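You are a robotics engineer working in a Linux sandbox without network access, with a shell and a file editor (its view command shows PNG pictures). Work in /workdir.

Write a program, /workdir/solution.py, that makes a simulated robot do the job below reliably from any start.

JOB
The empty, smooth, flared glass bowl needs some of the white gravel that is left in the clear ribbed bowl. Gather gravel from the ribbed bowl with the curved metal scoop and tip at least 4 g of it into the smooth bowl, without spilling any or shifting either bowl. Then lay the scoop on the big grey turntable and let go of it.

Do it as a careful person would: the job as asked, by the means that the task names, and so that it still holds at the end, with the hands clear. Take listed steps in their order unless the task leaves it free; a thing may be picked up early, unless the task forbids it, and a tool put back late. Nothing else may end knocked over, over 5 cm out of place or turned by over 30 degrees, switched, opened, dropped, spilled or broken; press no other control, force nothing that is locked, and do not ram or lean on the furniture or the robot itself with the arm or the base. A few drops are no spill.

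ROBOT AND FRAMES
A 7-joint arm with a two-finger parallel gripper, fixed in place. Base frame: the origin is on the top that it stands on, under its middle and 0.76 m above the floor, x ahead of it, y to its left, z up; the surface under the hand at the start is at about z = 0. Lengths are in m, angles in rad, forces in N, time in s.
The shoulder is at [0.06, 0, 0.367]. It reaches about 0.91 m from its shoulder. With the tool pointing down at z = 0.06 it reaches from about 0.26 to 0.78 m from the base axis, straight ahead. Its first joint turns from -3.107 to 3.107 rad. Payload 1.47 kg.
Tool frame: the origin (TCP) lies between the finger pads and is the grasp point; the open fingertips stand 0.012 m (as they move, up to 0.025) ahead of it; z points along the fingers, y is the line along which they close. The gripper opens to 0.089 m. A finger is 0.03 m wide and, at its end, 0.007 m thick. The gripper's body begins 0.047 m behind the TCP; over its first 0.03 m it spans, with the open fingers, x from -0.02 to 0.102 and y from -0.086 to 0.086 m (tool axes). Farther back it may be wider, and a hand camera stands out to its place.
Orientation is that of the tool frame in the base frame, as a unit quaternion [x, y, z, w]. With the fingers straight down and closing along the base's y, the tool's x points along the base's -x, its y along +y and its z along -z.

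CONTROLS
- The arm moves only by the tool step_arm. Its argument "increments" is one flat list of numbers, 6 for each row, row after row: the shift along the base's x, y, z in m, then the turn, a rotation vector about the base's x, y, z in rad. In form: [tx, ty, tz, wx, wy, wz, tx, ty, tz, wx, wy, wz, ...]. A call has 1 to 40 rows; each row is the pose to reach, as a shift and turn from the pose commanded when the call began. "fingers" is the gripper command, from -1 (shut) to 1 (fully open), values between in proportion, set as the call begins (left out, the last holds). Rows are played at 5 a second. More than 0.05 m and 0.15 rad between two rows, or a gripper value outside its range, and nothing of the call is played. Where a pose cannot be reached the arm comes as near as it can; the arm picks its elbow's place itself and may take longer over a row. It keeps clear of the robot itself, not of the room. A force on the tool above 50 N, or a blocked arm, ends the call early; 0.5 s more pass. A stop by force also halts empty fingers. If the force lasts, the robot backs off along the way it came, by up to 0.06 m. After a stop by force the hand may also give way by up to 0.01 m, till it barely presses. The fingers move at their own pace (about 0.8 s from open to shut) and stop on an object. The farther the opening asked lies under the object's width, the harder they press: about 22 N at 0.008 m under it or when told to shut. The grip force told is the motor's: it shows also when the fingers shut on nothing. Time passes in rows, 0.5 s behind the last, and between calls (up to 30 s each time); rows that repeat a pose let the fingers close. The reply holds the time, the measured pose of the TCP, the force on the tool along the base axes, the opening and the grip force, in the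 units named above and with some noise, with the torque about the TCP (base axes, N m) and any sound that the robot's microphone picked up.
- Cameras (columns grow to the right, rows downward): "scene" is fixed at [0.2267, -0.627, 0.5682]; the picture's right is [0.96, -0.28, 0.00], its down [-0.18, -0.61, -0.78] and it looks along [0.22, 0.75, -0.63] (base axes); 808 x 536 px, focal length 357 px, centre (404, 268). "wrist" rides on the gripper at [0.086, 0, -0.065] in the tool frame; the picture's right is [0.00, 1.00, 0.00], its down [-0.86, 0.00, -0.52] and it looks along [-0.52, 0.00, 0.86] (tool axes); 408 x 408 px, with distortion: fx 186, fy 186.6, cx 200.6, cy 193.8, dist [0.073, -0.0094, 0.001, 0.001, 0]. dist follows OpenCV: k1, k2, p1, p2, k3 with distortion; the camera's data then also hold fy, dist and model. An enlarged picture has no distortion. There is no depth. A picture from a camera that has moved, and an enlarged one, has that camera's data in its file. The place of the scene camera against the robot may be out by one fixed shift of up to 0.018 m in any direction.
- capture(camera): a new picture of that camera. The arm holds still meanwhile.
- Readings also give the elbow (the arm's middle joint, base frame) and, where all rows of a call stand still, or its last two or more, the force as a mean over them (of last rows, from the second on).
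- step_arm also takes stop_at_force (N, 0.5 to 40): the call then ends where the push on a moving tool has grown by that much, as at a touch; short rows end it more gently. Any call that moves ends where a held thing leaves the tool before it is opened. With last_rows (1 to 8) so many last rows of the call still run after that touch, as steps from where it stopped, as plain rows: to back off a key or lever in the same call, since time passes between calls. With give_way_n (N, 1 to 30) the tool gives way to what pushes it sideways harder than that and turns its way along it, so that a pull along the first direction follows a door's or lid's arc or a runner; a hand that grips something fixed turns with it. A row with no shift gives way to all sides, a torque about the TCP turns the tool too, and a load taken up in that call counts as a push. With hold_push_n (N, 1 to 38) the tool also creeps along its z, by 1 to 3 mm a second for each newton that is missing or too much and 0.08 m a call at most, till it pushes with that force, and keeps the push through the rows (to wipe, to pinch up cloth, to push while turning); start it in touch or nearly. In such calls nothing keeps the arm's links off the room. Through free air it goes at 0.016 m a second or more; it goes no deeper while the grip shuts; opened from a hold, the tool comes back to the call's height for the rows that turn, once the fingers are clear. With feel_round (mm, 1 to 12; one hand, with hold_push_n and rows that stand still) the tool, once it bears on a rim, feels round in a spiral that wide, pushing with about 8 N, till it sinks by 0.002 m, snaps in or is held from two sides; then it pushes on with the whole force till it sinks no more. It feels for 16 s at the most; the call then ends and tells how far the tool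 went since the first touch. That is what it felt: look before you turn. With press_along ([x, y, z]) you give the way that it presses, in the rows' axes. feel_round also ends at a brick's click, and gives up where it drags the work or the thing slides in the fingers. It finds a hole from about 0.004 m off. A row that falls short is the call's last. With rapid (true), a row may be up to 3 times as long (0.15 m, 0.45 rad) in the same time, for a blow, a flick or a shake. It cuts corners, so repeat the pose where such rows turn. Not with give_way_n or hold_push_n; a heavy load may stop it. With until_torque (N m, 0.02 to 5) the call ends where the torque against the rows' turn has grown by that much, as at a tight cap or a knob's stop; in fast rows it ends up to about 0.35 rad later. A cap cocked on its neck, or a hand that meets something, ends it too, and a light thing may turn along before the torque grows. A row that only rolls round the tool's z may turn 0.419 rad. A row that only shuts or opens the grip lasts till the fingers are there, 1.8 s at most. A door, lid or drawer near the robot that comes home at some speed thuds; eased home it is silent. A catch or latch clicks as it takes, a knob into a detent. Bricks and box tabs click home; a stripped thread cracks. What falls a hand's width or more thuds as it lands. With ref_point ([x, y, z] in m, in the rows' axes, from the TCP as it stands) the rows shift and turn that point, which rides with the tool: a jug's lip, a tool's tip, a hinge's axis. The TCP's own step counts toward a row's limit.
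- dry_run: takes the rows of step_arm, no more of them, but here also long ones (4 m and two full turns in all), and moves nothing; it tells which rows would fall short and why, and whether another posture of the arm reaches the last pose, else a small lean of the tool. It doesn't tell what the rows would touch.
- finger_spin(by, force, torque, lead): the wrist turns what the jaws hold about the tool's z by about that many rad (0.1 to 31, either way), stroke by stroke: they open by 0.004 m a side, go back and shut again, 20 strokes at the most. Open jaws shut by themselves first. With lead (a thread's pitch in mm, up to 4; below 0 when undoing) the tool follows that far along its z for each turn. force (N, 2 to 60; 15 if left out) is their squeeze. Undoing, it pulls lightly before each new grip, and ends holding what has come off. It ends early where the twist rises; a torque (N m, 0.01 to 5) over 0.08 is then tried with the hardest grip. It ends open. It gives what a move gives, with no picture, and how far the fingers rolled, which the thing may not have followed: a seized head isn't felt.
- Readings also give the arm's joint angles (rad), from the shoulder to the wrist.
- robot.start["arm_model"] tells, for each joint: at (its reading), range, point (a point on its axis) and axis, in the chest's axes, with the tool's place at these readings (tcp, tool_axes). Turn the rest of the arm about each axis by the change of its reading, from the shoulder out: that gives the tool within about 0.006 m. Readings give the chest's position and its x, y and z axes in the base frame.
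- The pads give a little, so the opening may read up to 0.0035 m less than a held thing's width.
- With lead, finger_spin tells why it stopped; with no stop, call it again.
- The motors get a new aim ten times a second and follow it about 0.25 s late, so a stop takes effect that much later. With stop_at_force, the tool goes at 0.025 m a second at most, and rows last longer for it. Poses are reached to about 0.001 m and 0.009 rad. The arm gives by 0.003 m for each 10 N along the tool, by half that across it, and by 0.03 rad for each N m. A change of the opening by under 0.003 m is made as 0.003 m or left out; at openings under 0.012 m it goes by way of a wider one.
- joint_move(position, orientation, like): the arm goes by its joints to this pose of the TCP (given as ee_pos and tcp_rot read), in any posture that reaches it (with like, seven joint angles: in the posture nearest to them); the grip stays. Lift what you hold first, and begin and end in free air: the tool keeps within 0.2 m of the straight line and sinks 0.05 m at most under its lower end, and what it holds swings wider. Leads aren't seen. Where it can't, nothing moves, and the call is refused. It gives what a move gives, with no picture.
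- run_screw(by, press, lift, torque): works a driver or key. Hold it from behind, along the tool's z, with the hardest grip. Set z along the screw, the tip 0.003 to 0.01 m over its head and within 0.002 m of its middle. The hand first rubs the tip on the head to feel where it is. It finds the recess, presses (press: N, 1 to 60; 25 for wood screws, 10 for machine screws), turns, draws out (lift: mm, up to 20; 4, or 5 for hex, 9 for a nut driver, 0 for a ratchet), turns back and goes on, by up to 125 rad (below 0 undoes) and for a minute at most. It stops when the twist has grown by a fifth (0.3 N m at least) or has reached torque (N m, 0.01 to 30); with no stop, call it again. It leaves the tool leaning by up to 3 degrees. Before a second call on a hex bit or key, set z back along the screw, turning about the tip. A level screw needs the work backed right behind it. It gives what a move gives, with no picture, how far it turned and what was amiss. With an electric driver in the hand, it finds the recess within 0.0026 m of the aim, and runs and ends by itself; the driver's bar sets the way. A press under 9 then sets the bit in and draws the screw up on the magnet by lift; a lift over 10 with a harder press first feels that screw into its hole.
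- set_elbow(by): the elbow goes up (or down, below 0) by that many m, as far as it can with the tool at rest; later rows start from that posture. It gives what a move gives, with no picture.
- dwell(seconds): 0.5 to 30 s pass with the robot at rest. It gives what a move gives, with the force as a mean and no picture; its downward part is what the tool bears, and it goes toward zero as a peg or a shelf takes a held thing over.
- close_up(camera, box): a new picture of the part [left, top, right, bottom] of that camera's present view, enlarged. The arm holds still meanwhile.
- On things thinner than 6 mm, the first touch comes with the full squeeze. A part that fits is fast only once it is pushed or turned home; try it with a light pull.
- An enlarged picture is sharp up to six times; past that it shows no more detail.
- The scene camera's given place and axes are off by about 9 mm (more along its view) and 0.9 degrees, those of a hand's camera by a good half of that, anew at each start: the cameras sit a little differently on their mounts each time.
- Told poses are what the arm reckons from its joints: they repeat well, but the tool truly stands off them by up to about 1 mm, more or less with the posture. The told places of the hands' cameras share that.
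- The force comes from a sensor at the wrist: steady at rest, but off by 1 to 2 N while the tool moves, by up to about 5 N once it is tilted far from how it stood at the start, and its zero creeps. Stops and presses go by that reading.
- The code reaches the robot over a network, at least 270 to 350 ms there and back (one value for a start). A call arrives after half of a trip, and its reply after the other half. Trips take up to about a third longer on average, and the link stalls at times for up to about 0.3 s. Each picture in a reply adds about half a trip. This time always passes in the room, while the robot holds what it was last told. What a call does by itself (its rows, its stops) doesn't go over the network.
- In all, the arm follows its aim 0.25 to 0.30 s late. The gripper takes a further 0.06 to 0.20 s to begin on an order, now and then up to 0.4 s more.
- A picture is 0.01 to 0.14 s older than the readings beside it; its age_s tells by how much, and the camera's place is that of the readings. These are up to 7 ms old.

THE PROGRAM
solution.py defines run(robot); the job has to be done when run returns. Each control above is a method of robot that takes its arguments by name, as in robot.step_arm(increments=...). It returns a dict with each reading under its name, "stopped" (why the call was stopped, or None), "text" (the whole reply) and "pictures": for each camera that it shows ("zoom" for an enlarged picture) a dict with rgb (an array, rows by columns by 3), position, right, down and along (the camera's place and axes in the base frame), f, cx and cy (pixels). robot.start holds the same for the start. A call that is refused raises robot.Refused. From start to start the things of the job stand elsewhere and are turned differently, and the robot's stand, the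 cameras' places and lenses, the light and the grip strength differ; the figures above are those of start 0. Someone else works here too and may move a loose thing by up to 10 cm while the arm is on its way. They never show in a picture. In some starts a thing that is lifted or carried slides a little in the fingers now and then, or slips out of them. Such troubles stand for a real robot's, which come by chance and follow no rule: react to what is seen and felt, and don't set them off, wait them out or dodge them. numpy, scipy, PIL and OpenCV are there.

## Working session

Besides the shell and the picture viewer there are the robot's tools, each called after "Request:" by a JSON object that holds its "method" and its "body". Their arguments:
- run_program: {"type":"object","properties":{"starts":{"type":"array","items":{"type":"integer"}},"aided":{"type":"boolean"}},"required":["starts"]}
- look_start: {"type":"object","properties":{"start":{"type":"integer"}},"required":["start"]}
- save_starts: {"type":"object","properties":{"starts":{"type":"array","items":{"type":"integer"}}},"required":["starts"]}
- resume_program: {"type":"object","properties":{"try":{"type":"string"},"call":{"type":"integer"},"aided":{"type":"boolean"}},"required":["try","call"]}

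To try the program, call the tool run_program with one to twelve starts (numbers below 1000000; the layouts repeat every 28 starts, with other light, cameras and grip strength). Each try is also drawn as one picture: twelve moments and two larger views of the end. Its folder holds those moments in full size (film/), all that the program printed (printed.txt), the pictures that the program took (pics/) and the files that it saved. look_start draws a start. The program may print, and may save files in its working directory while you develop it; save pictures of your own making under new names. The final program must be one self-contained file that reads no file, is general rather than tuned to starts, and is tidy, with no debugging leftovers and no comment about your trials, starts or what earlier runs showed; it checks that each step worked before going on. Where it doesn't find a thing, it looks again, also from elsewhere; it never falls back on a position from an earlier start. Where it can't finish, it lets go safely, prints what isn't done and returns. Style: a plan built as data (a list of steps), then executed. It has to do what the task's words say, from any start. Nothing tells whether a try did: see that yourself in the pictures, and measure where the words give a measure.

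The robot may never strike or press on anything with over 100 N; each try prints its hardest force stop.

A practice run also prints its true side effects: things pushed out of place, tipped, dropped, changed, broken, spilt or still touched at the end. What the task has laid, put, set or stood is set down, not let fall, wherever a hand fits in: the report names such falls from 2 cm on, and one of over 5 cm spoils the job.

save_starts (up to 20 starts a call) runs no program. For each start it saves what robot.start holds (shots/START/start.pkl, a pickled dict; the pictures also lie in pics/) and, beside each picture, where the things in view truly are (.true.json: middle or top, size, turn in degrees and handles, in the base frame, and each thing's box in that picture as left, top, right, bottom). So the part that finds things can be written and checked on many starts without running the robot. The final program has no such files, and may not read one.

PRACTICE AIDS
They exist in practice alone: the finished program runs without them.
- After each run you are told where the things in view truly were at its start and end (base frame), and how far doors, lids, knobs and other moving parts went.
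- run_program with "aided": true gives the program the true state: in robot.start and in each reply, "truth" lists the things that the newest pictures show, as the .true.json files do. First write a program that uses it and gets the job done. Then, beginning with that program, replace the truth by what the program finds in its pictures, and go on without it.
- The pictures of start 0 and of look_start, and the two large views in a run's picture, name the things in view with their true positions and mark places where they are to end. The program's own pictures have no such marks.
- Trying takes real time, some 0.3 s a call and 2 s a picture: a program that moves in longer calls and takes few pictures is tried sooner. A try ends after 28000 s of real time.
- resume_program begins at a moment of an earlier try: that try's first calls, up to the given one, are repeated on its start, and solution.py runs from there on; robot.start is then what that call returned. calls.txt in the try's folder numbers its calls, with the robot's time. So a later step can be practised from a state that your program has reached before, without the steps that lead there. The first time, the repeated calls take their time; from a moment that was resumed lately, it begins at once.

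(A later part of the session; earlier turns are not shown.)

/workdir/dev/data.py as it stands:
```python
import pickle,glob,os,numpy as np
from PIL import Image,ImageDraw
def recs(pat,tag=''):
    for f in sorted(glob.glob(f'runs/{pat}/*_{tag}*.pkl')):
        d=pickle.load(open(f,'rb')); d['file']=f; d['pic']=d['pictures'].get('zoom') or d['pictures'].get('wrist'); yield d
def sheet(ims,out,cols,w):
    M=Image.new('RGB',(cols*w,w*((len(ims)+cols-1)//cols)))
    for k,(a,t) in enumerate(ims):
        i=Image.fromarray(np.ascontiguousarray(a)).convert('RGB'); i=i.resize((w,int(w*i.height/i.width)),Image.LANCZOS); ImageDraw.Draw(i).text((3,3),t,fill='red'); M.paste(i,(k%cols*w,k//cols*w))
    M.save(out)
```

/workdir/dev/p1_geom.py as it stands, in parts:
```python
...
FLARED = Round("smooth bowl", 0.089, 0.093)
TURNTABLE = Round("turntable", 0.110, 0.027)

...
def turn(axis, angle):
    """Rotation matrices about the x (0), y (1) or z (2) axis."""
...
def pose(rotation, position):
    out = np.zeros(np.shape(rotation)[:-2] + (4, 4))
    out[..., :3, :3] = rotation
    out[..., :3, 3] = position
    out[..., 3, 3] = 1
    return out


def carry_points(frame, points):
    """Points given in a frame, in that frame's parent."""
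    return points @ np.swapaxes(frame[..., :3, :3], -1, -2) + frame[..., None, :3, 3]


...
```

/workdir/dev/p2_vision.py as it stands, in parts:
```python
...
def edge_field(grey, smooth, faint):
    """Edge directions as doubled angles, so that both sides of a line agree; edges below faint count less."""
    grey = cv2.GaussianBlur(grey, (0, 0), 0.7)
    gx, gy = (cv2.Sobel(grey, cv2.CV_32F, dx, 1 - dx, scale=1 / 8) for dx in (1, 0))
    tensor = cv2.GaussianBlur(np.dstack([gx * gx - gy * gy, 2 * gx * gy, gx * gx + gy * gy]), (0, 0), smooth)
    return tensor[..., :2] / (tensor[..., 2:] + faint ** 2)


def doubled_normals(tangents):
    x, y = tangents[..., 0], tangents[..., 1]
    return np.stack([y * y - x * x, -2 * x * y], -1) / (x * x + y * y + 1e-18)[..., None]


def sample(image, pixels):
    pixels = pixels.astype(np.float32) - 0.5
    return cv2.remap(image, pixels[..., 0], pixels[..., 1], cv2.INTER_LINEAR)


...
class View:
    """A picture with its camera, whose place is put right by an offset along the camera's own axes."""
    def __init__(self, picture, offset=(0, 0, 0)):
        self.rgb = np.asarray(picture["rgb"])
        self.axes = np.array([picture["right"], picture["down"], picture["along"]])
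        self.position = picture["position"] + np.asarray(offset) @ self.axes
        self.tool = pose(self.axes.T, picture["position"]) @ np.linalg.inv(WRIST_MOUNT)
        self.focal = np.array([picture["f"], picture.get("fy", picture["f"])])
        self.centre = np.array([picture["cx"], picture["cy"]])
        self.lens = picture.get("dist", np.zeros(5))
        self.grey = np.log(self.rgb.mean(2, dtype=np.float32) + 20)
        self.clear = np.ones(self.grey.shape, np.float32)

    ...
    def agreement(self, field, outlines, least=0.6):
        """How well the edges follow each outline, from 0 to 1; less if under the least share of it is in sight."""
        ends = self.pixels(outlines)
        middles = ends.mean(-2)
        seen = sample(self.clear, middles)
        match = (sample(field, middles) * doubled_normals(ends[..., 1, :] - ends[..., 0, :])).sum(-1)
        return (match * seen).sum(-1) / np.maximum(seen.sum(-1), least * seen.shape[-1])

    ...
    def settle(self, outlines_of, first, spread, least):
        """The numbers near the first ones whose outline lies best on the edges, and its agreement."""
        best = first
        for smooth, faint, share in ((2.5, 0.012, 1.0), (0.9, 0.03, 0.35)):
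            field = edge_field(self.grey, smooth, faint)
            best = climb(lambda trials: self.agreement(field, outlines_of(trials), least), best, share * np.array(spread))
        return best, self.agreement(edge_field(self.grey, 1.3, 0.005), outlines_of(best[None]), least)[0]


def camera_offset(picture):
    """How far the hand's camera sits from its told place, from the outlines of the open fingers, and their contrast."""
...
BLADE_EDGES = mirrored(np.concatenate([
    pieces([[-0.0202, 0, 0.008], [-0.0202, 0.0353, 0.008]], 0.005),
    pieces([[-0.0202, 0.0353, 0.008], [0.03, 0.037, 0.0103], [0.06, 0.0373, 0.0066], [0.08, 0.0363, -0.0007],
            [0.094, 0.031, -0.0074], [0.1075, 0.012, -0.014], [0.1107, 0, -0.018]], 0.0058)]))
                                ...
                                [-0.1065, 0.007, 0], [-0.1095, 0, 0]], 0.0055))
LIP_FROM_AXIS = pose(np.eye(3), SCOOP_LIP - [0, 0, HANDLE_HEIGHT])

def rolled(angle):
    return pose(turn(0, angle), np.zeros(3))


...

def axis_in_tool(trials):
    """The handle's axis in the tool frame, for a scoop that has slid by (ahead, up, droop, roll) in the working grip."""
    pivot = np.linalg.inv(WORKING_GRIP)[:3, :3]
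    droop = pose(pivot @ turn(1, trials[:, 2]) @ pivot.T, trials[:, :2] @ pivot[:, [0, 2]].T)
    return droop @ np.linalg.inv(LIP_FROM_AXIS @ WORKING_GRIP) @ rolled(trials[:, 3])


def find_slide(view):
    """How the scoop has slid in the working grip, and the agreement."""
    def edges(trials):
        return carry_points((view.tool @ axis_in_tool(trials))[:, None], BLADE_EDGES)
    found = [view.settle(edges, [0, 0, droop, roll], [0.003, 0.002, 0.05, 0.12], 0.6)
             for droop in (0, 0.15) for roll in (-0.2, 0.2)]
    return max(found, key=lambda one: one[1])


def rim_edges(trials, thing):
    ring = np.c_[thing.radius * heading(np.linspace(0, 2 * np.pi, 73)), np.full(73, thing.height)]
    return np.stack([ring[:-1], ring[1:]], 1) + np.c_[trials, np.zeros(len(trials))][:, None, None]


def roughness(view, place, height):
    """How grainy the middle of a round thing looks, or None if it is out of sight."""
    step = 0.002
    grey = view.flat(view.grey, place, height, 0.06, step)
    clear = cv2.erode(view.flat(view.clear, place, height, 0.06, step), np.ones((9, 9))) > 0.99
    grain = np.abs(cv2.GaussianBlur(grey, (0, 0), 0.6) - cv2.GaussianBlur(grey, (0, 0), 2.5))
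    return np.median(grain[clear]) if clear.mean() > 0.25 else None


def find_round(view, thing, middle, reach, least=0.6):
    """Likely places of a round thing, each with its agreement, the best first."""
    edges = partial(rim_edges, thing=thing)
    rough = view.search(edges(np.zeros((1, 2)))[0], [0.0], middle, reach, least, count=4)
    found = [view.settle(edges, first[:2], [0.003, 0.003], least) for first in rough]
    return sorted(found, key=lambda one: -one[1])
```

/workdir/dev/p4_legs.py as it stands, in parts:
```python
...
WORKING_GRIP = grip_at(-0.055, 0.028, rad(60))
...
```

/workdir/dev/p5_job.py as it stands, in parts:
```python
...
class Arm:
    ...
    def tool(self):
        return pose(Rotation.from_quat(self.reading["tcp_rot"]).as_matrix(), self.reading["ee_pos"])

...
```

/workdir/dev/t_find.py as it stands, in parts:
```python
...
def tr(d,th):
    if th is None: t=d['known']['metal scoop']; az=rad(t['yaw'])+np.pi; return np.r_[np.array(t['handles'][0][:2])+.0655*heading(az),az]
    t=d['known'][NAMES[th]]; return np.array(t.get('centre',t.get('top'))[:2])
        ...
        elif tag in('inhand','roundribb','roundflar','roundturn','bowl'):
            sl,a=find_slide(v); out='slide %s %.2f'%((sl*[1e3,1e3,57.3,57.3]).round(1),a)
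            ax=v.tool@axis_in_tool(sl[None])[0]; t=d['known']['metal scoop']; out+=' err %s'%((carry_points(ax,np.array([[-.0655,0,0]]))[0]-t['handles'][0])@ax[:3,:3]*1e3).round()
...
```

View /tmp/s1.png

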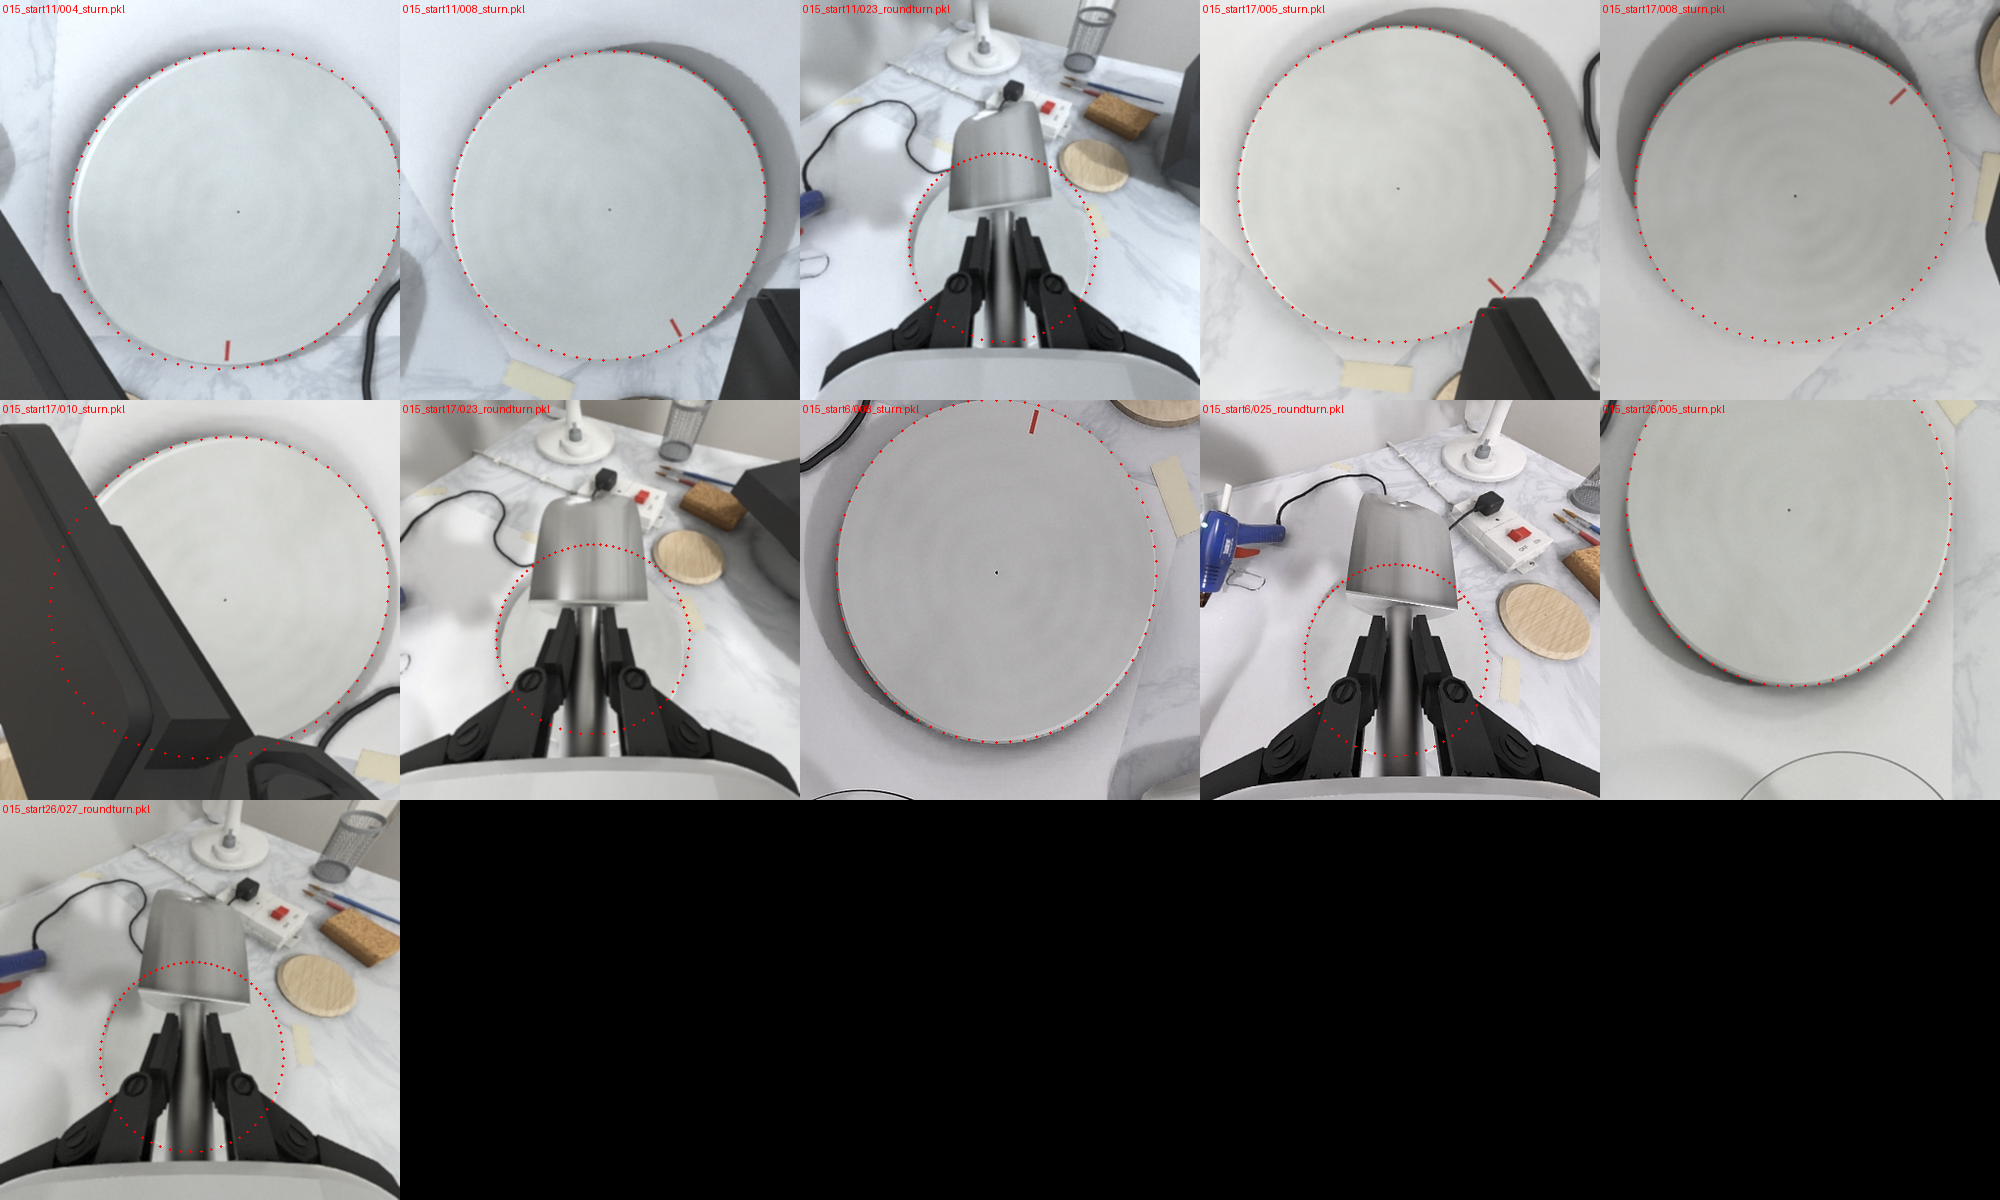

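```bash
cd /workdir; sed -i 's/Round("turntable", 0.110, 0.027)/Round("turntable", 0.118, 0.027)/' dev/p1_geom.py; cat > /tmp/a.py <<'E'
import sys; sys.path.insert(0,'dev')
from data import *
ims=[(d['pic']['rgb'],d['file'][5:]) for t in ('inscoop','inbowl') for d in recs('01[25]_*',t)]
print(len(ims))
sheet(ims[:20],'/tmp/s1.png',5,400)
E
python3 /tmp/a.py; cat runs/015_start17/printed.txt | cut -c1-220; cat runs/015_start11/printed.txt | cut -c1-220
```

```text
18
done: find the things 20.3
turning hold 1
    turn grip [[20, 1, 3], [85, -1, 7]] tilt 0 z 0.021 gap 0.022 [-0.52, 0.13, 0.38] [-0.03, -0.03, 0.0]
    turned [[19, 0, 3], [85, -2, 7]] tilt 1 z 0.021 gap 0.022 [-0.18, 0.03, -0.85] [-0.06, -0.04, 0.01]
done: present the scoop 51.6
    before push [[-8, 0, -3], [21, -2, 56]] tilt 0 z 0.021 gap 0.032 [-0.33, 0.03, 0.0] [0.01, -0.01, 0.04]
    after push [[-12, 1, -9], [17, -1, 49]] tilt 0 z 0.021 gap 0.032 [-0.29, 0.2, 0.61] [0.06, 0.01, 0.02]
    closed [[-8, 1, -6], [21, -1, 53]] tilt 0 z 0.021 gap 0.0216 [0.0, -0.09, 0.23] [0.0, 0.01, 0.0]
    lifted [[-8, 1, -6], [21, -1, 52]] tilt 0 z 0.191 gap 0.0216 [0.14, 0.14, -0.58] [0.11, 0.04, -0.03]
done: take the scoop 80.1
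dig [-15.  42. -50.] 0.9972747785816296
    dig [[-8, -1, -6], [21, -3, 53]] tilt 69 z 0.121 gap 0.0216 [-1.36, 0.34, 1.88] [0.08, -0.25, 0.05]
    dig [[-9, -1, -6], [21, -3, 52]] tilt 64 z 0.114 gap 0.0216 [-2.37, 1.14, 2.69] [0.17, -0.24, 0.14]
    dig [[-9, -1, -6], [21, -3, 52]] tilt 49 z 0.11 gap 0.0216 [-2.14, 1.03, 0.24] [0.1, -0.02, 0.12]
    dig [[-9, -1, -7], [21, -3, 52]] tilt 26 z 0.114 gap 0.0216 [-0.5, 0.18, -1.08] [0.0, 0.05, 0.01]
    dig [[-9, 0, -6], [20, -1, 53]] tilt 5 z 0.134 gap 0.0216 [-0.22, -0.09, -0.83] [0.04, 0.11, 0.03]
    loaded [[-10, 0, -5], [17, -1, 54]] tilt 8 z 0.169 gap 0.0212 [-0.61, -0.06, -1.21] [0.03, 0.05, 0.04]
done: gather gravel 117.2
pour [[-35.  -4.   0.]
 [-80. 102. -72.]] 1.0
    poured [[-11, 0, -5], [16, -2, 54]] tilt 131 z 0.226 gap 0.0212 [-0.87, -0.33, -0.93] [-0.04, 0.04, -0.02]
done: tip 142.8
done: count 153.0
    down [[-13, 1, -9], [17, -1, 50]] tilt 10 z 0.048 gap 0.02 [-0.25, 0.05, 0.63] [0.05, -0.03, 0.04]
    released [[-135, -4, 61], [-107, -4, 121]] tilt 0 z 0.047 gap 0.0604 [0.01, 0.46, 0.71] [0.06, -0.02, 0.0]
done: lay 174.5
done: find the things 18.6
turning hold 2
    turn grip [[-18, 0, -2], [-82, 1, -21]] tilt 0 z 0.021 gap 0.0221 [0.82, -0.86, 2.61] [-0.06, 0.02, 0.0]
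    turned [[-19, 0, -3], [-82, 2, -22]] tilt 1 z 0.021 gap 0.0221 [-0.49, -0.78, 4.78] [0.0, 0.06, 0.01]
done: present the scoop 49.5
    before push [[-8, 0, -2], [21, 0, 56]] tilt 0 z 0.021 gap 0.0319 [1.02, 0.86, -0.13] [-0.07, 0.07, -0.14]
    after push [[-12, 2, -9], [16, -1, 49]] tilt 0 z 0.021 gap 0.0319 [0.82, 1.15, -0.24] [-0.11, 0.07, -0.13]
    closed [[-9, 0, -7], [20, -3, 51]] tilt 5 z 0.02 gap 0.0216 [0.82, 0.81, -0.16] [-0.09, 0.06, -0.17]
    lifted [[-9, 0, -7], [21, -3, 51]] tilt 5 z 0.192 gap 0.0216 [1.02, 0.95, -1.26] [-0.05, 0.07, -0.14]
done: take the scoop 75.4
dig [-60.  42. -50.] 1.0
    dig [[-9, 0, -6], [21, -3, 52]] tilt 61 z 0.122 gap 0.0216 [-0.57, 0.65, 1.26] [-0.06, -0.1, 0.02]
    dig [[-9, 0, -7], [21, -3, 52]] tilt 56 z 0.114 gap 0.0216 [-0.44, 1.51, 1.71] [-0.04, -0.15, 0.08]
    dig [[-9, 0, -8], [21, -3, 52]] tilt 41 z 0.112 gap 0.0216 [-0.46, 1.24, -0.01] [0.03, -0.03, 0.05]
    dig [[-8, 0, -7], [21, -3, 52]] tilt 18 z 0.114 gap 0.0216 [0.02, 0.71, -0.91] [-0.03, 0.04, -0.08]
    dig [[-9, 0, -6], [21, -3, 52]] tilt 5 z 0.134 gap 0.0216 [0.43, 1.0, -1.07] [-0.03, 0.06, -0.13]
    loaded [[-9, 0, -6], [21, -3, 52]] tilt 7 z 0.172 gap 0.0216 [0.51, 0.99, -1.16] [-0.01, 0.05, -0.13]
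done: gather gravel 112.4
pour [[-60.  -4.  -0.]
 [-15.  63. 108.]] 1.0
    poured [[-9, -1, -7], [20, -4, 52]] tilt 129 z 0.19 gap 0.0216 [1.6, 1.22, -1.22] [0.01, 0.03, -0.26]
done: tip 137.1
done: count 142.0
    down [[-9, 0, -7], [21, -4, 52]] tilt 5 z 0.047 gap 0.0216 [1.98, 0.09, 0.68] [-0.07, 0.16, -0.05]
    released [[-133, 2, 67], [-104, -1, 126]] tilt 0 z 0.047 gap 0.0596 [1.64, 0.2, -0.05] [-0.03, 0.14, -0.09]
done: lay 163.5
```

View /tmp/s1.png

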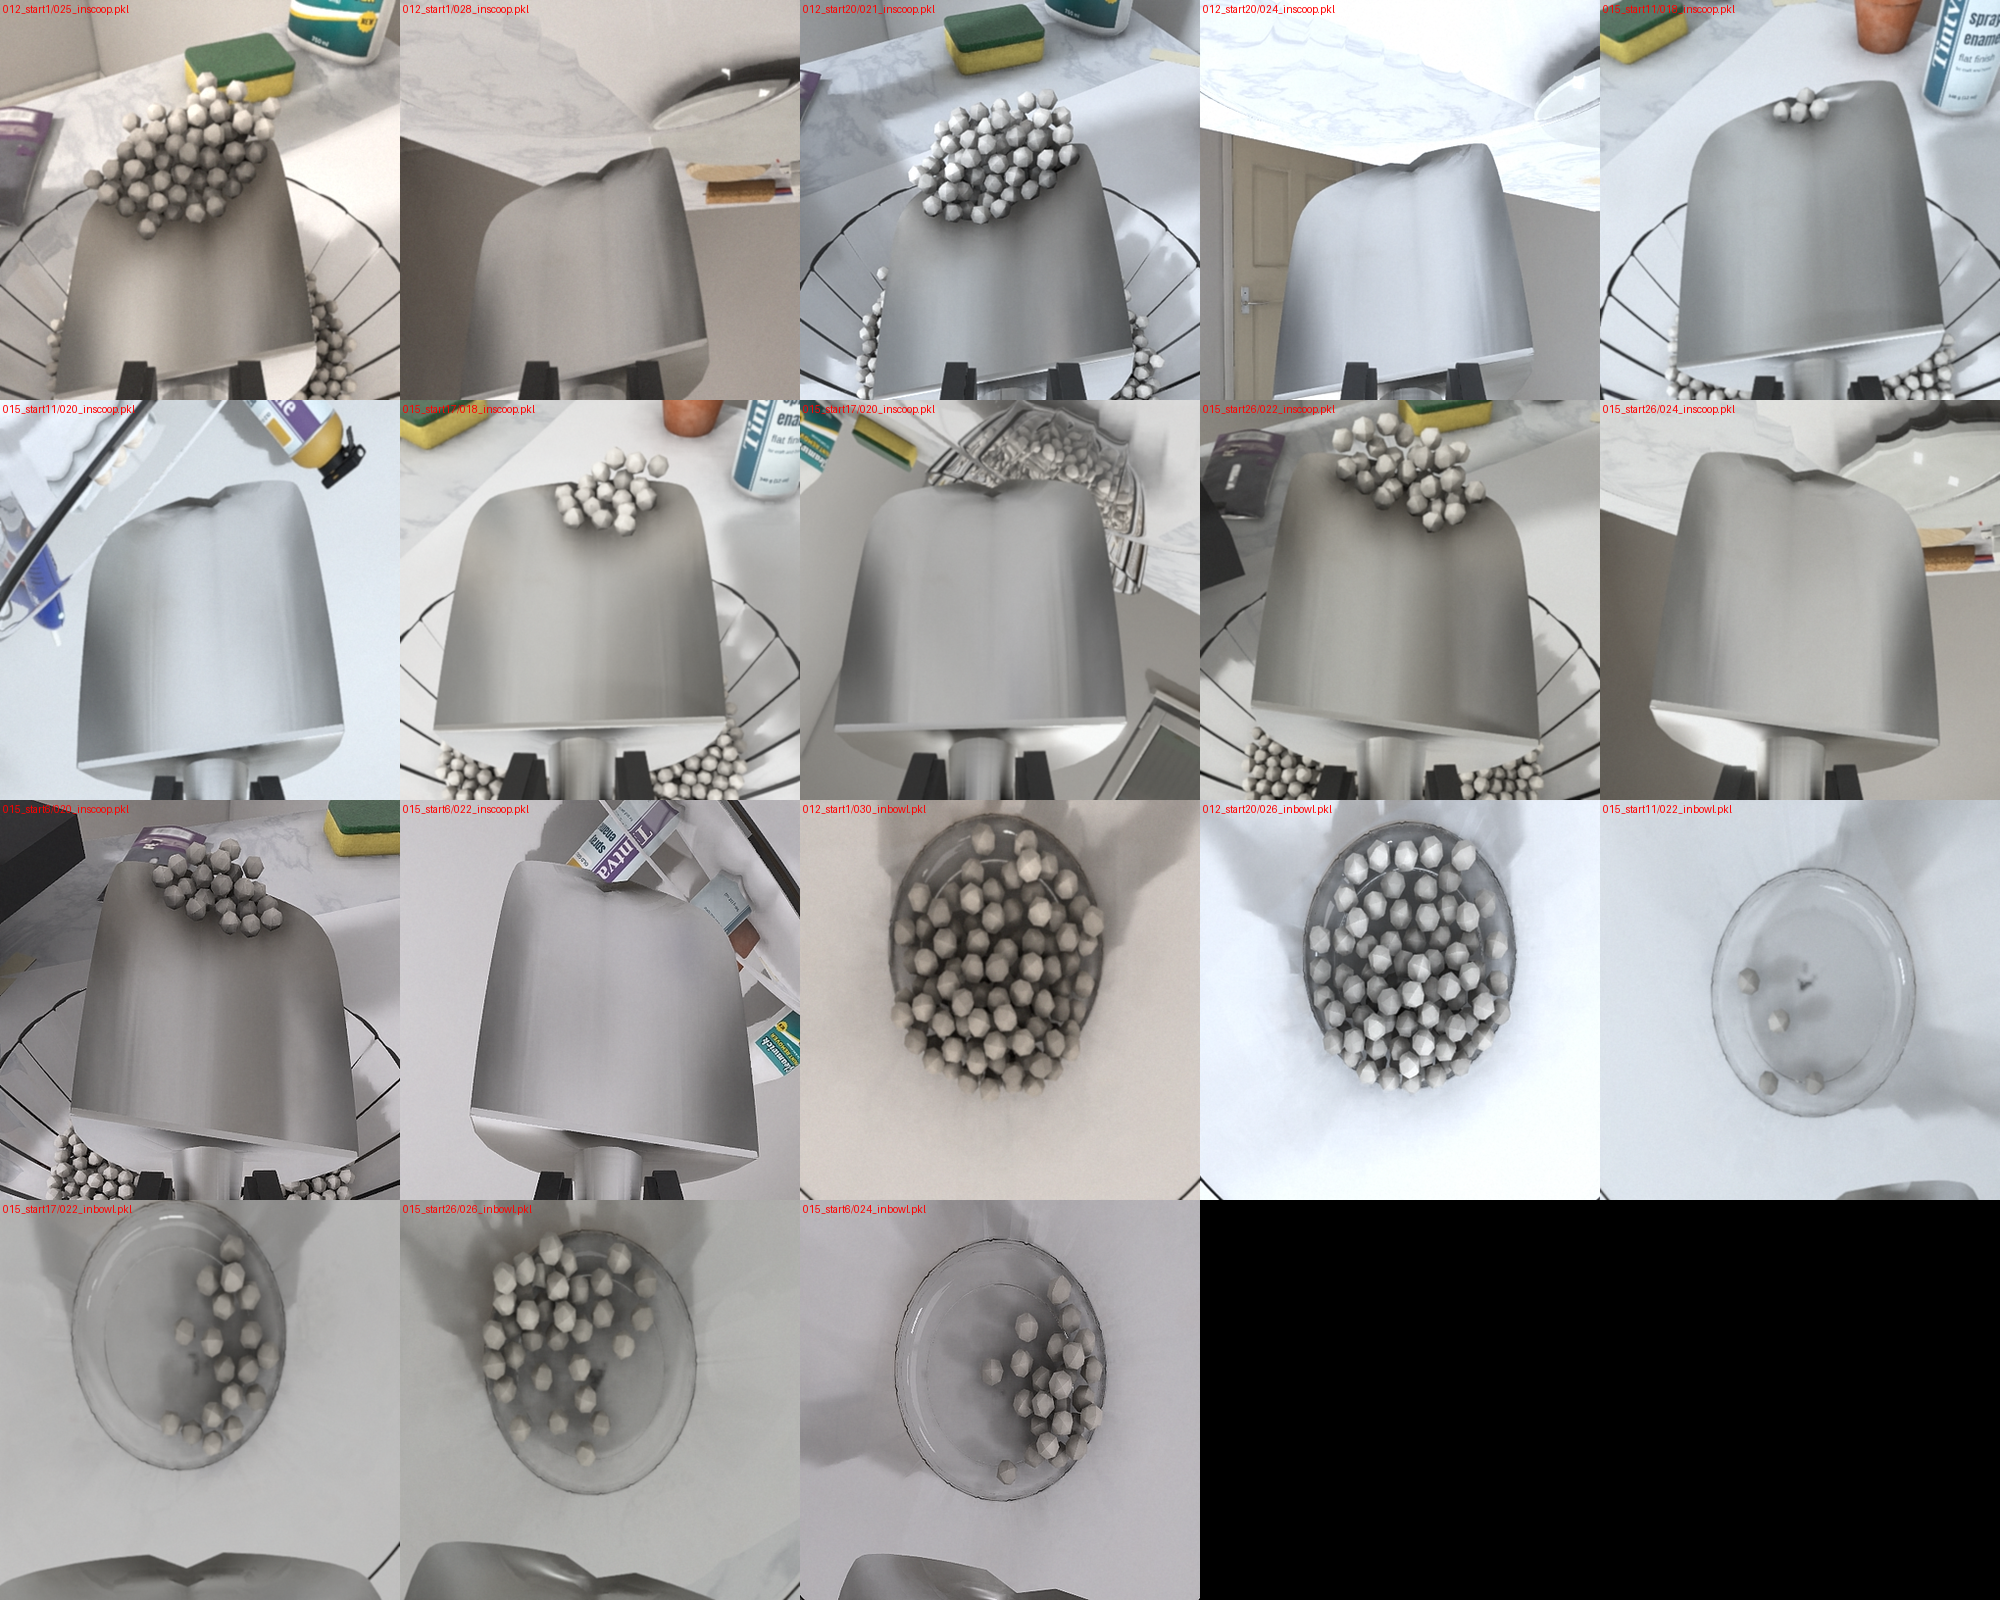

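```bash
cd /workdir; python3 - <<'E'
import re
s=open('dev/p2_vision.py').read()
a=s.index('def axis_in_tool'); b=s.index('def rim_edges')
s=s[:a]+'''def axis_in_tool(trials):
    """The handle's axis in the tool frame, for a scoop that has slid by (ahead, droop, roll) in the working grip."""
    pivot = np.array([-0.095, 0, 0])
    droop = turn(1, trials[:, 1])
    slide = pose(droop, pivot - droop @ pivot + trials[:, :1] * [1, 0, 0])
    return np.linalg.inv(LIP_FROM_AXIS @ WORKING_GRIP) @ slide @ rolled(trials[:, 2])


def find_slide(view):
    """How the scoop has slid in the working grip, and the agreement."""
    def edges(trials):
        return carry_points((view.tool @ axis_in_tool(trials))[:, None], BLADE_EDGES)
    found = [view.settle(edges, [0, droop, roll], [0.003, 0.04, 0.12], 0.6)
             for droop in (0, 0.12) for roll in (-0.2, 0.2)]
    return max(found, key=lambda one: one[1])


def find_pebbles(view, middle, reach):
    """Where round outlines of a pebble's size show, on the plane through the middle that faces the camera."""
    step, ring = 0.0004, np.arange(-16, 17)
    sight = (middle - view.position) / np.linalg.norm(middle - view.position)
    across = np.cross(view.axes[1], sight) / np.linalg.norm(np.cross(view.axes[1], sight))
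    ticks = np.arange(-reach, reach, step)
    points = middle + ticks[None, :, None] * across + ticks[:, None, None] * np.cross(sight, across)
    pixels = view.pixels(points)
    inside = cv2.erode(sample(view.clear, pixels), np.ones((7, 7)))
    field = edge_field(sample(view.grey, pixels), 1.0, 0.008) * inside[..., None]
    x, y = np.meshgrid(ring, ring)
    weight = np.exp(-0.5 * ((np.hypot(x, y) - PEBBLE_RADIUS / step) / 1.0) ** 2)
    stamp = doubled_normals(np.dstack([-y, x])) * (weight / weight.sum())[..., None]
    score = sum(cv2.filter2D(field[..., i], -1, stamp[..., i]) for i in (0, 1))
    peaks = (score == cv2.dilate(score, cv2.getStructuringElement(cv2.MORPH_ELLIPSE, (29, 29)))) & (score > 0.15)
    return points[peaks], score[peaks]


'''+s[b:]
s=s.replace("LIP_FROM_AXIS = pose","PEBBLE_RADIUS = 0.004\nLIP_FROM_AXIS = pose")
open('dev/p2_vision.py','w').write(s)
E
cat > dev/t_peb.py <<'E'
import sys; sys.path.insert(0,'dev'); from t_find import *
ims=[]
for run in sys.argv[1:]:
    o=camera_offset(next(recs(run,'survey'))['pic'])[0]
    for d in list(recs(run,'inscoop'))+list(recs(run,'inbowl')):
        v=View(d['pic'],o); im=v.rgb.copy(); out=''
        if d['tag']=='inscoop':
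            sl,a=find_slide(v); out='slide %s %.2f'%((sl*[1e3,57.3,57.3]).round(1),a)
            ax=v.tool@axis_in_tool(sl[None])[0]; t=d['known']['metal scoop']; out+=' err %s'%((carry_points(ax,np.array([[-.0655,0,0]]))[0]-t['handles'][0])@ax[:3,:3]*1e3).round()
            out+=' %s'%((carry_points(ax,np.array([[0,0,0]]))[0]-t['centre'])@ax[:3,:3]*1e3).round()
            for p in v.pixels(carry_points(ax,BLADE_EDGES[:,0])): cv2.circle(im,(int(p[0]),int(p[1])),1,(0,0,255),-1)
            P,S=find_pebbles(v,carry_points(ax,np.array([[.09,0,-.015]]))[0],.06)
        else: P,S=find_pebbles(v,np.r_[tr(d,FLARED),.012],.06)
        for p,s in zip(v.pixels(P),S): cv2.putText(im,'%d'%(s*100),(int(p[0])-7,int(p[1])+4),0,.36,(255,0,0) if s>.3 else (0,140,0))
        print(d['file'][5:],out,[(S>t).sum() for t in(.2,.25,.3,.35,.4)]); ims.append((im,d['file'][5:]))
sheet(ims,'/tmp/s1.png',5,400)
E
python3 dev/t_peb.py 012_start20 012_start1 015_start11 015_start17 015_start6 015_start26 | sed 's/np.int64//g'
```

```text
012_start20/021_inscoop.pkl slide [ -3.3  14.1 -17.9] 0.36 err [ 2. -1.  2.] [ 2. -3.  1.] [(61), (45), (40), (33), (32)]
012_start20/024_inscoop.pkl slide [ -5.5   9.6 -15.9] 0.52 err [-0. -1.  3.] [-0. -5.  7.] [(25), (17), (8), (1), (0)]
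012_start20/026_inbowl.pkl  [(58), (50), (47), (46), (42)]
012_start1/025_inscoop.pkl slide [ -9.4   1.6 -27.5] 0.36 err [-5. -4.  7.] [ -3. -13.  18.] [(76), (64), (49), (42), (35)]
012_start1/028_inscoop.pkl slide [ -3.5  13.6 -30.7] 0.42 err [-1. -1.  2.] [-1. -5.  3.] [(32), (14), (8), (3), (0)]
012_start1/030_inbowl.pkl  [(60), (52), (47), (46), (44)]
015_start11/018_inscoop.pkl slide [  2.2   3.4 -18.6] 0.52 err [ 2. -0. -0.] [ 3. -3. -1.] [(36), (25), (17), (15), (11)]
015_start11/020_inscoop.pkl slide [ -0.1  -0.9 -13.9] 0.41 err [ 1. -1.  2.] [ 0. -5.  6.] [(31), (17), (10), (4), (2)]
015_start11/022_inbowl.pkl  [(24), (14), (8), (6), (4)]
015_start17/018_inscoop.pkl slide [ 0.2  1.6 -4. ] 0.85 err [-0. -1.  2.] [ 0. -2.  7.] [(31), (23), (16), (12), (11)]
015_start17/020_inscoop.pkl slide [-0.   1.5 -3.4] 0.84 err [-0. -0.  3.] [-0. -2.  7.] [(36), (24), (20), (16), (7)]
015_start17/022_inbowl.pkl  [(37), (27), (20), (16), (15)]
015_start6/020_inscoop.pkl slide [ 3.4  4.  16.4] 0.44 err [ 1. -0. -1.] [ 1. -0. -2.] [(40), (29), (21), (14), (12)]
015_start6/022_inscoop.pkl slide [ 1.6  0.7 25.2] 0.50 err [0. 1. 1.] [-0.  1.  3.] [(25), (16), (13), (11), (10)]
015_start6/024_inbowl.pkl  [(42), (31), (22), (18), (18)]
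015_start26/022_inscoop.pkl slide [ 0.4 -3.   4.6] 0.41 err [-2. -0.  2.] [-1. -0.  8.] [(46), (33), (24), (19), (17)]
015_start26/024_inscoop.pkl slide [ 2.2 -1.3 16.3] 0.35 err [-0. -1.  0.] [-0.  0.  5.] [(24), (9), (8), (4), (0)]
015_start26/026_inbowl.pkl  [(52), (40), (34), (29), (26)]
```

View /tmp/s1.png

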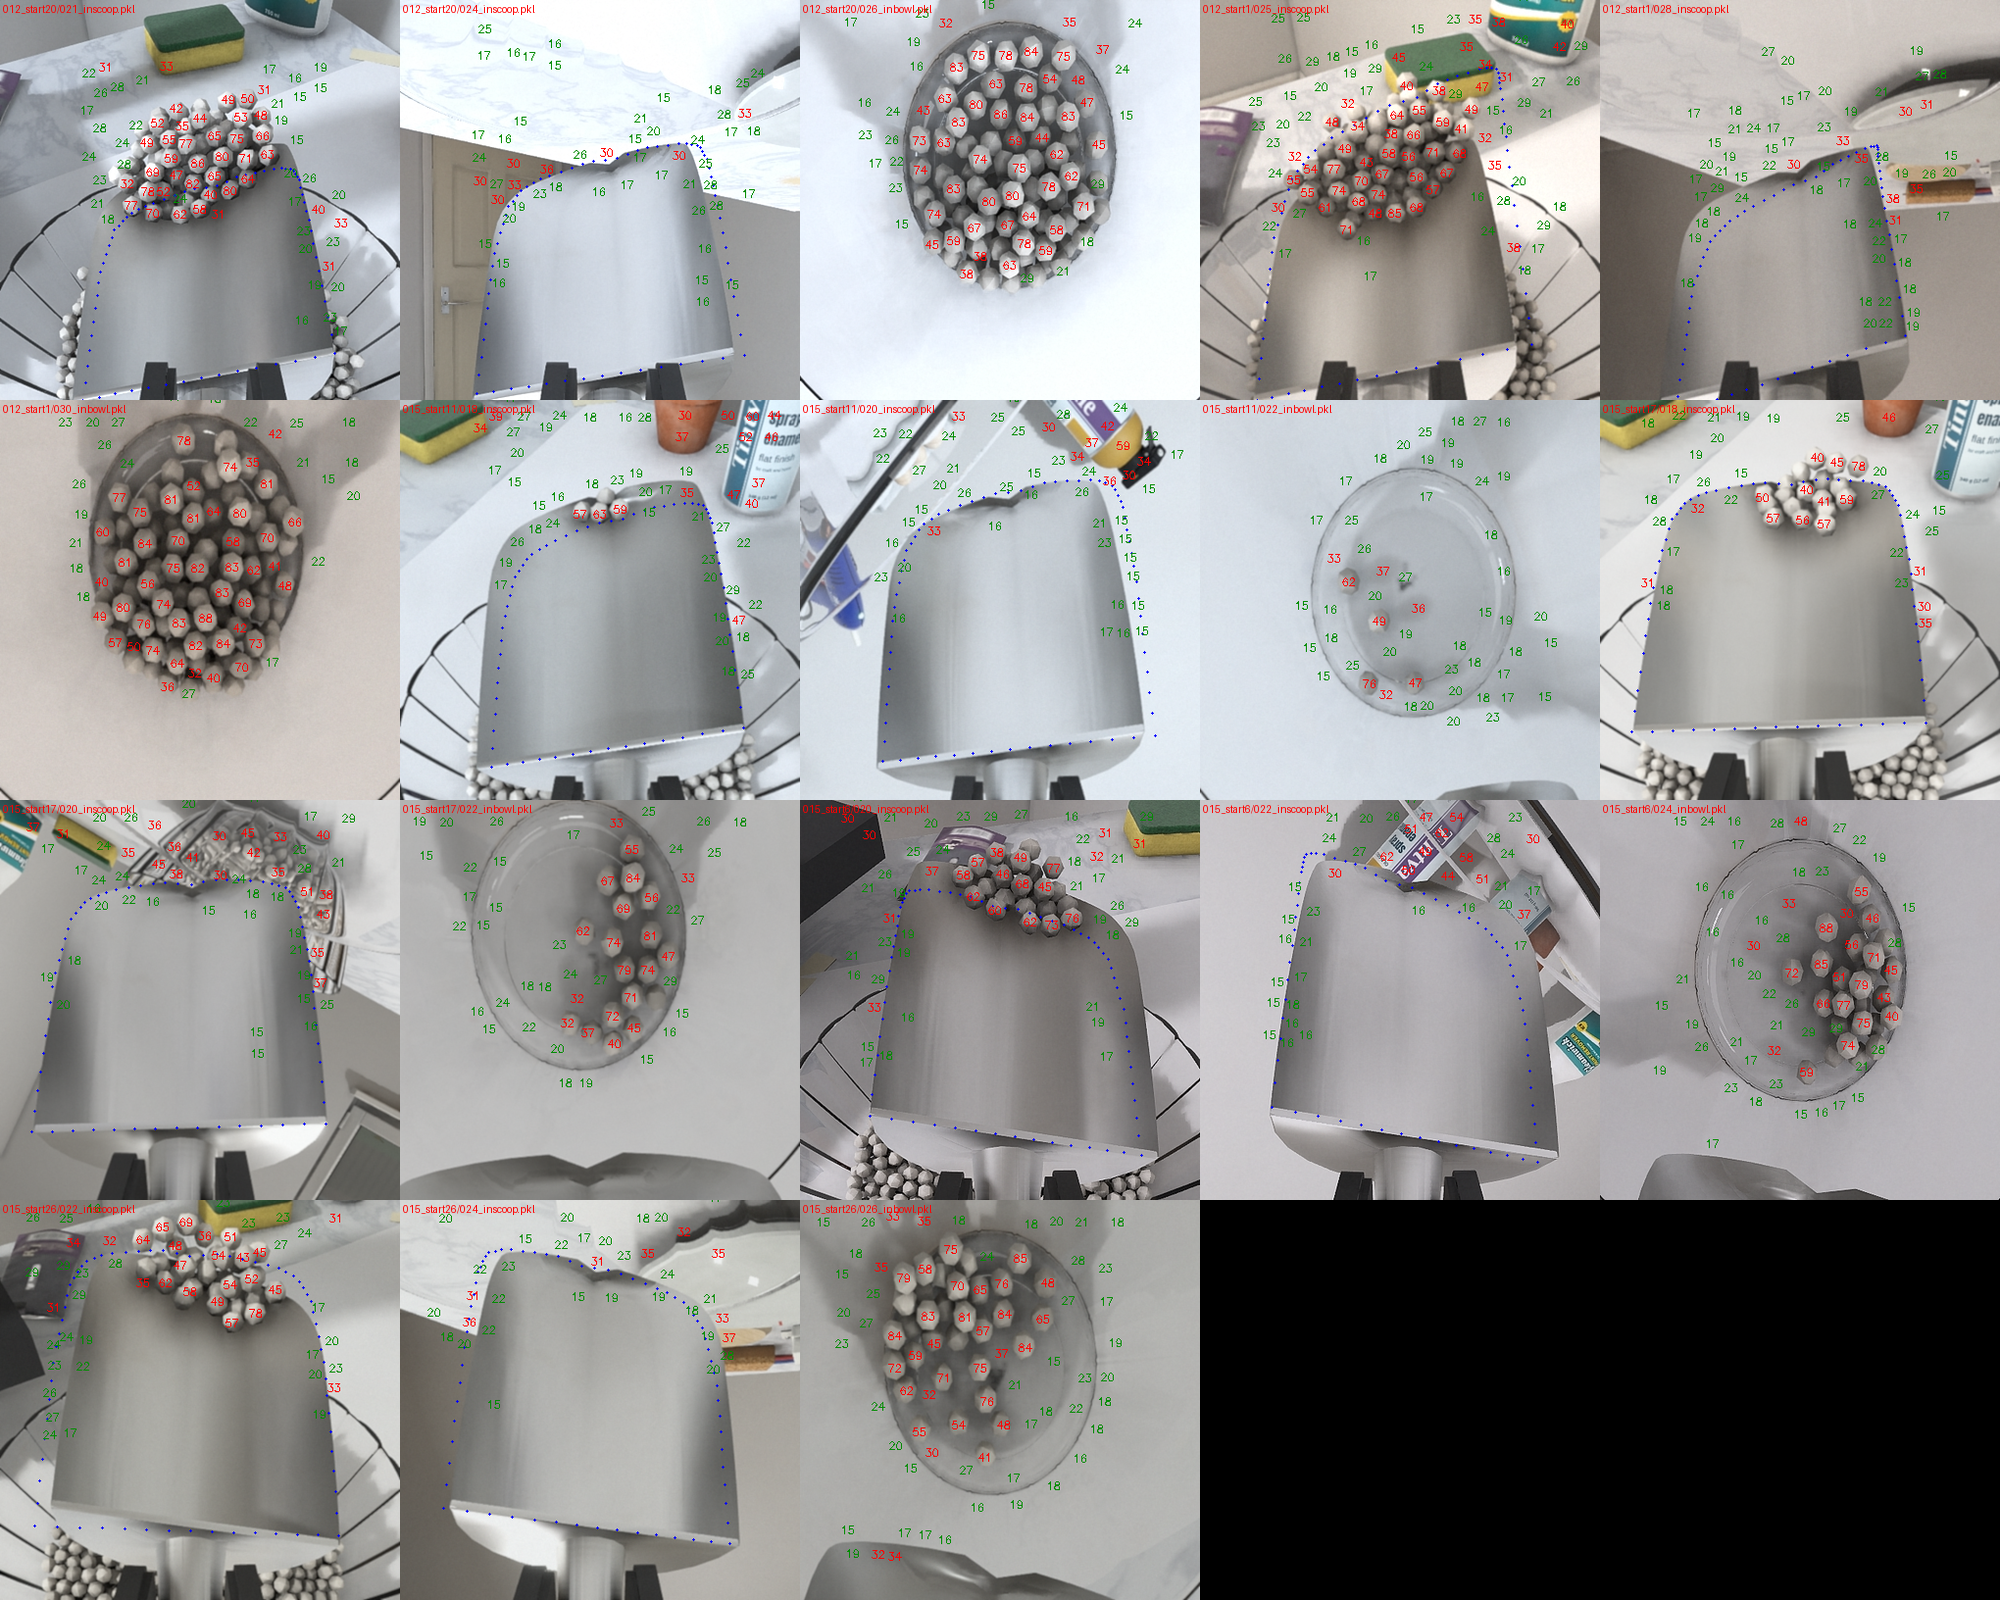

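```bash
cd /workdir; python3 - <<'E'
s=open('dev/p2_vision.py').read()
a=s.index('def axis_in_tool'); b=s.index('def find_pebbles')
s=s[:a]+'''def axis_in_tool(trials):
    """The handle's axis in the tool frame, for a scoop that has slid by (ahead, left, droop, yaw, roll) in the grip."""
    pivot = np.array([-0.08, 0, 0])
    swing = turn(2, trials[:, 3]) @ turn(1, trials[:, 2])
    slide = pose(swing, pivot - swing @ pivot + np.c_[trials[:, :2], np.zeros(len(trials))])
    return np.linalg.inv(LIP_FROM_AXIS @ WORKING_GRIP) @ slide @ rolled(trials[:, 4])


def find_slide(view):
    """How the scoop has slid in the working grip, and the agreement."""
    def edges(trials):
        return carry_points((view.tool @ axis_in_tool(trials))[:, None], BLADE_EDGES)
    found = [view.settle(edges, [0, 0, droop, 0, roll], [0.003, 0.001, 0.04, 0.025, 0.12], 0.6)
             for droop in (0, 0.12) for roll in (-0.25, 0, 0.25)]
    return max(found, key=lambda one: one[1])


'''+s[b:]
s=s.replace('''        for smooth, faint, share in ((2.5, 0.012, 1.0), (0.9, 0.03, 0.35)):
            field = edge_field(self.grey, smooth, faint)''','''        for smooth, faint, share in ((2.5 * np.sqrt(self.zoom), 0.012, 1.0), (0.9, 0.03, 0.35)):
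            field = edge_field(self.grey, smooth, faint)''')
s=s.replace('''        self.centre = np''','''        self.zoom = self.focal[0] / 186
        self.centre = np''')
open('dev/p2_vision.py','w').write(s)
E
sed -i 's/sl\*\[1e3,57.3,57.3\]/sl*[1e3,1e3,57.3,57.3,57.3]/; s/if s>.3 else/if s>.45 else/; s/for t in(.2,.25,.3,.35,.4)/for t in(.4,.45,.5)/' dev/t_peb.py
time python3 dev/t_peb.py 012_start20 012_start1 015_start11 015_start17 015_start6 015_start26 | sed 's/np.int64//g'
```

```text
012_start20/021_inscoop.pkl slide [ -6.5  -1.3  10.7   2.4 -18.6] 0.58 err [-1. -3.  5.] [-1. -4.  9.] [(30), (27), (23)]
012_start20/024_inscoop.pkl slide [ -7.3  -0.5  10.4   1.8 -18.5] 0.86 err [-3. -2.  5.] [-3. -4.  8.] [(0), (0), (0)]
012_start20/026_inbowl.pkl  [(42), (40), (36)]
012_start1/025_inscoop.pkl slide [ -8.5  -0.9  10.6   2.4 -21.1] 0.58 err [-5. -3.  5.] [-5. -4.  9.] [(38), (33), (29)]
012_start1/028_inscoop.pkl slide [ -5.9   0.1  12.7   2.3 -21.4] 0.78 err [-4. -1.  6.] [-4. -3.  9.] [(0), (0), (0)]
012_start1/030_inbowl.pkl  [(44), (39), (37)]
015_start11/018_inscoop.pkl slide [  0.1  -0.1  -0.3   1.9 -15.9] 0.95 err [ 0. -0.  2.] [ 1. -2.  5.] [(9), (9), (4)]
015_start11/020_inscoop.pkl slide [ -0.6  -0.1  -0.6   1.8 -15.7] 0.97 err [ 0. -1.  1.] [-0. -3.  5.] [(2), (1), (1)]
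015_start11/022_inbowl.pkl  [(4), (4), (2)]
015_start17/018_inscoop.pkl slide [ 0.1 -0.7  1.7  0.3 -3.7] 0.85 err [-0. -1.  3.] [ 0. -2.  8.] [(10), (8), (6)]
015_start17/020_inscoop.pkl slide [-0.2 -0.5  1.6  0.1 -3.2] 0.83 err [-0. -1.  3.] [-1. -2.  7.] [(7), (2), (1)]
015_start17/022_inbowl.pkl  [(15), (14), (12)]
015_start6/020_inscoop.pkl slide [ 0.8 -0.1 -0.1 -1.7 15. ] 0.77 err [-1. -0.  1.] [-1. -1.  5.] [(11), (10), (9)]
015_start6/022_inscoop.pkl slide [ 0.9 -0.  -0.  -1.8 15.3] 0.84 err [-1.  0.  2.] [-1. -2.  5.] [(11), (11), (8)]
015_start6/024_inbowl.pkl  [(18), (16), (13)]
015_start26/022_inscoop.pkl slide [ 2.3  0.5 -1.3 -1.9 13.5] 0.69 err [ 0. -0.  1.] [ 0. -2.  5.] [(17), (17), (13)]
015_start26/024_inscoop.pkl slide [ 2.1 -0.2 -1.3 -1.6 14.1] 0.85 err [-0. -1.  0.] [-0. -2.  5.] [(0), (0), (0)]
015_start26/026_inbowl.pkl  [(26), (25), (22)]
real	0m8.146s
user	0m8.062s
sys	0m0.272s
```

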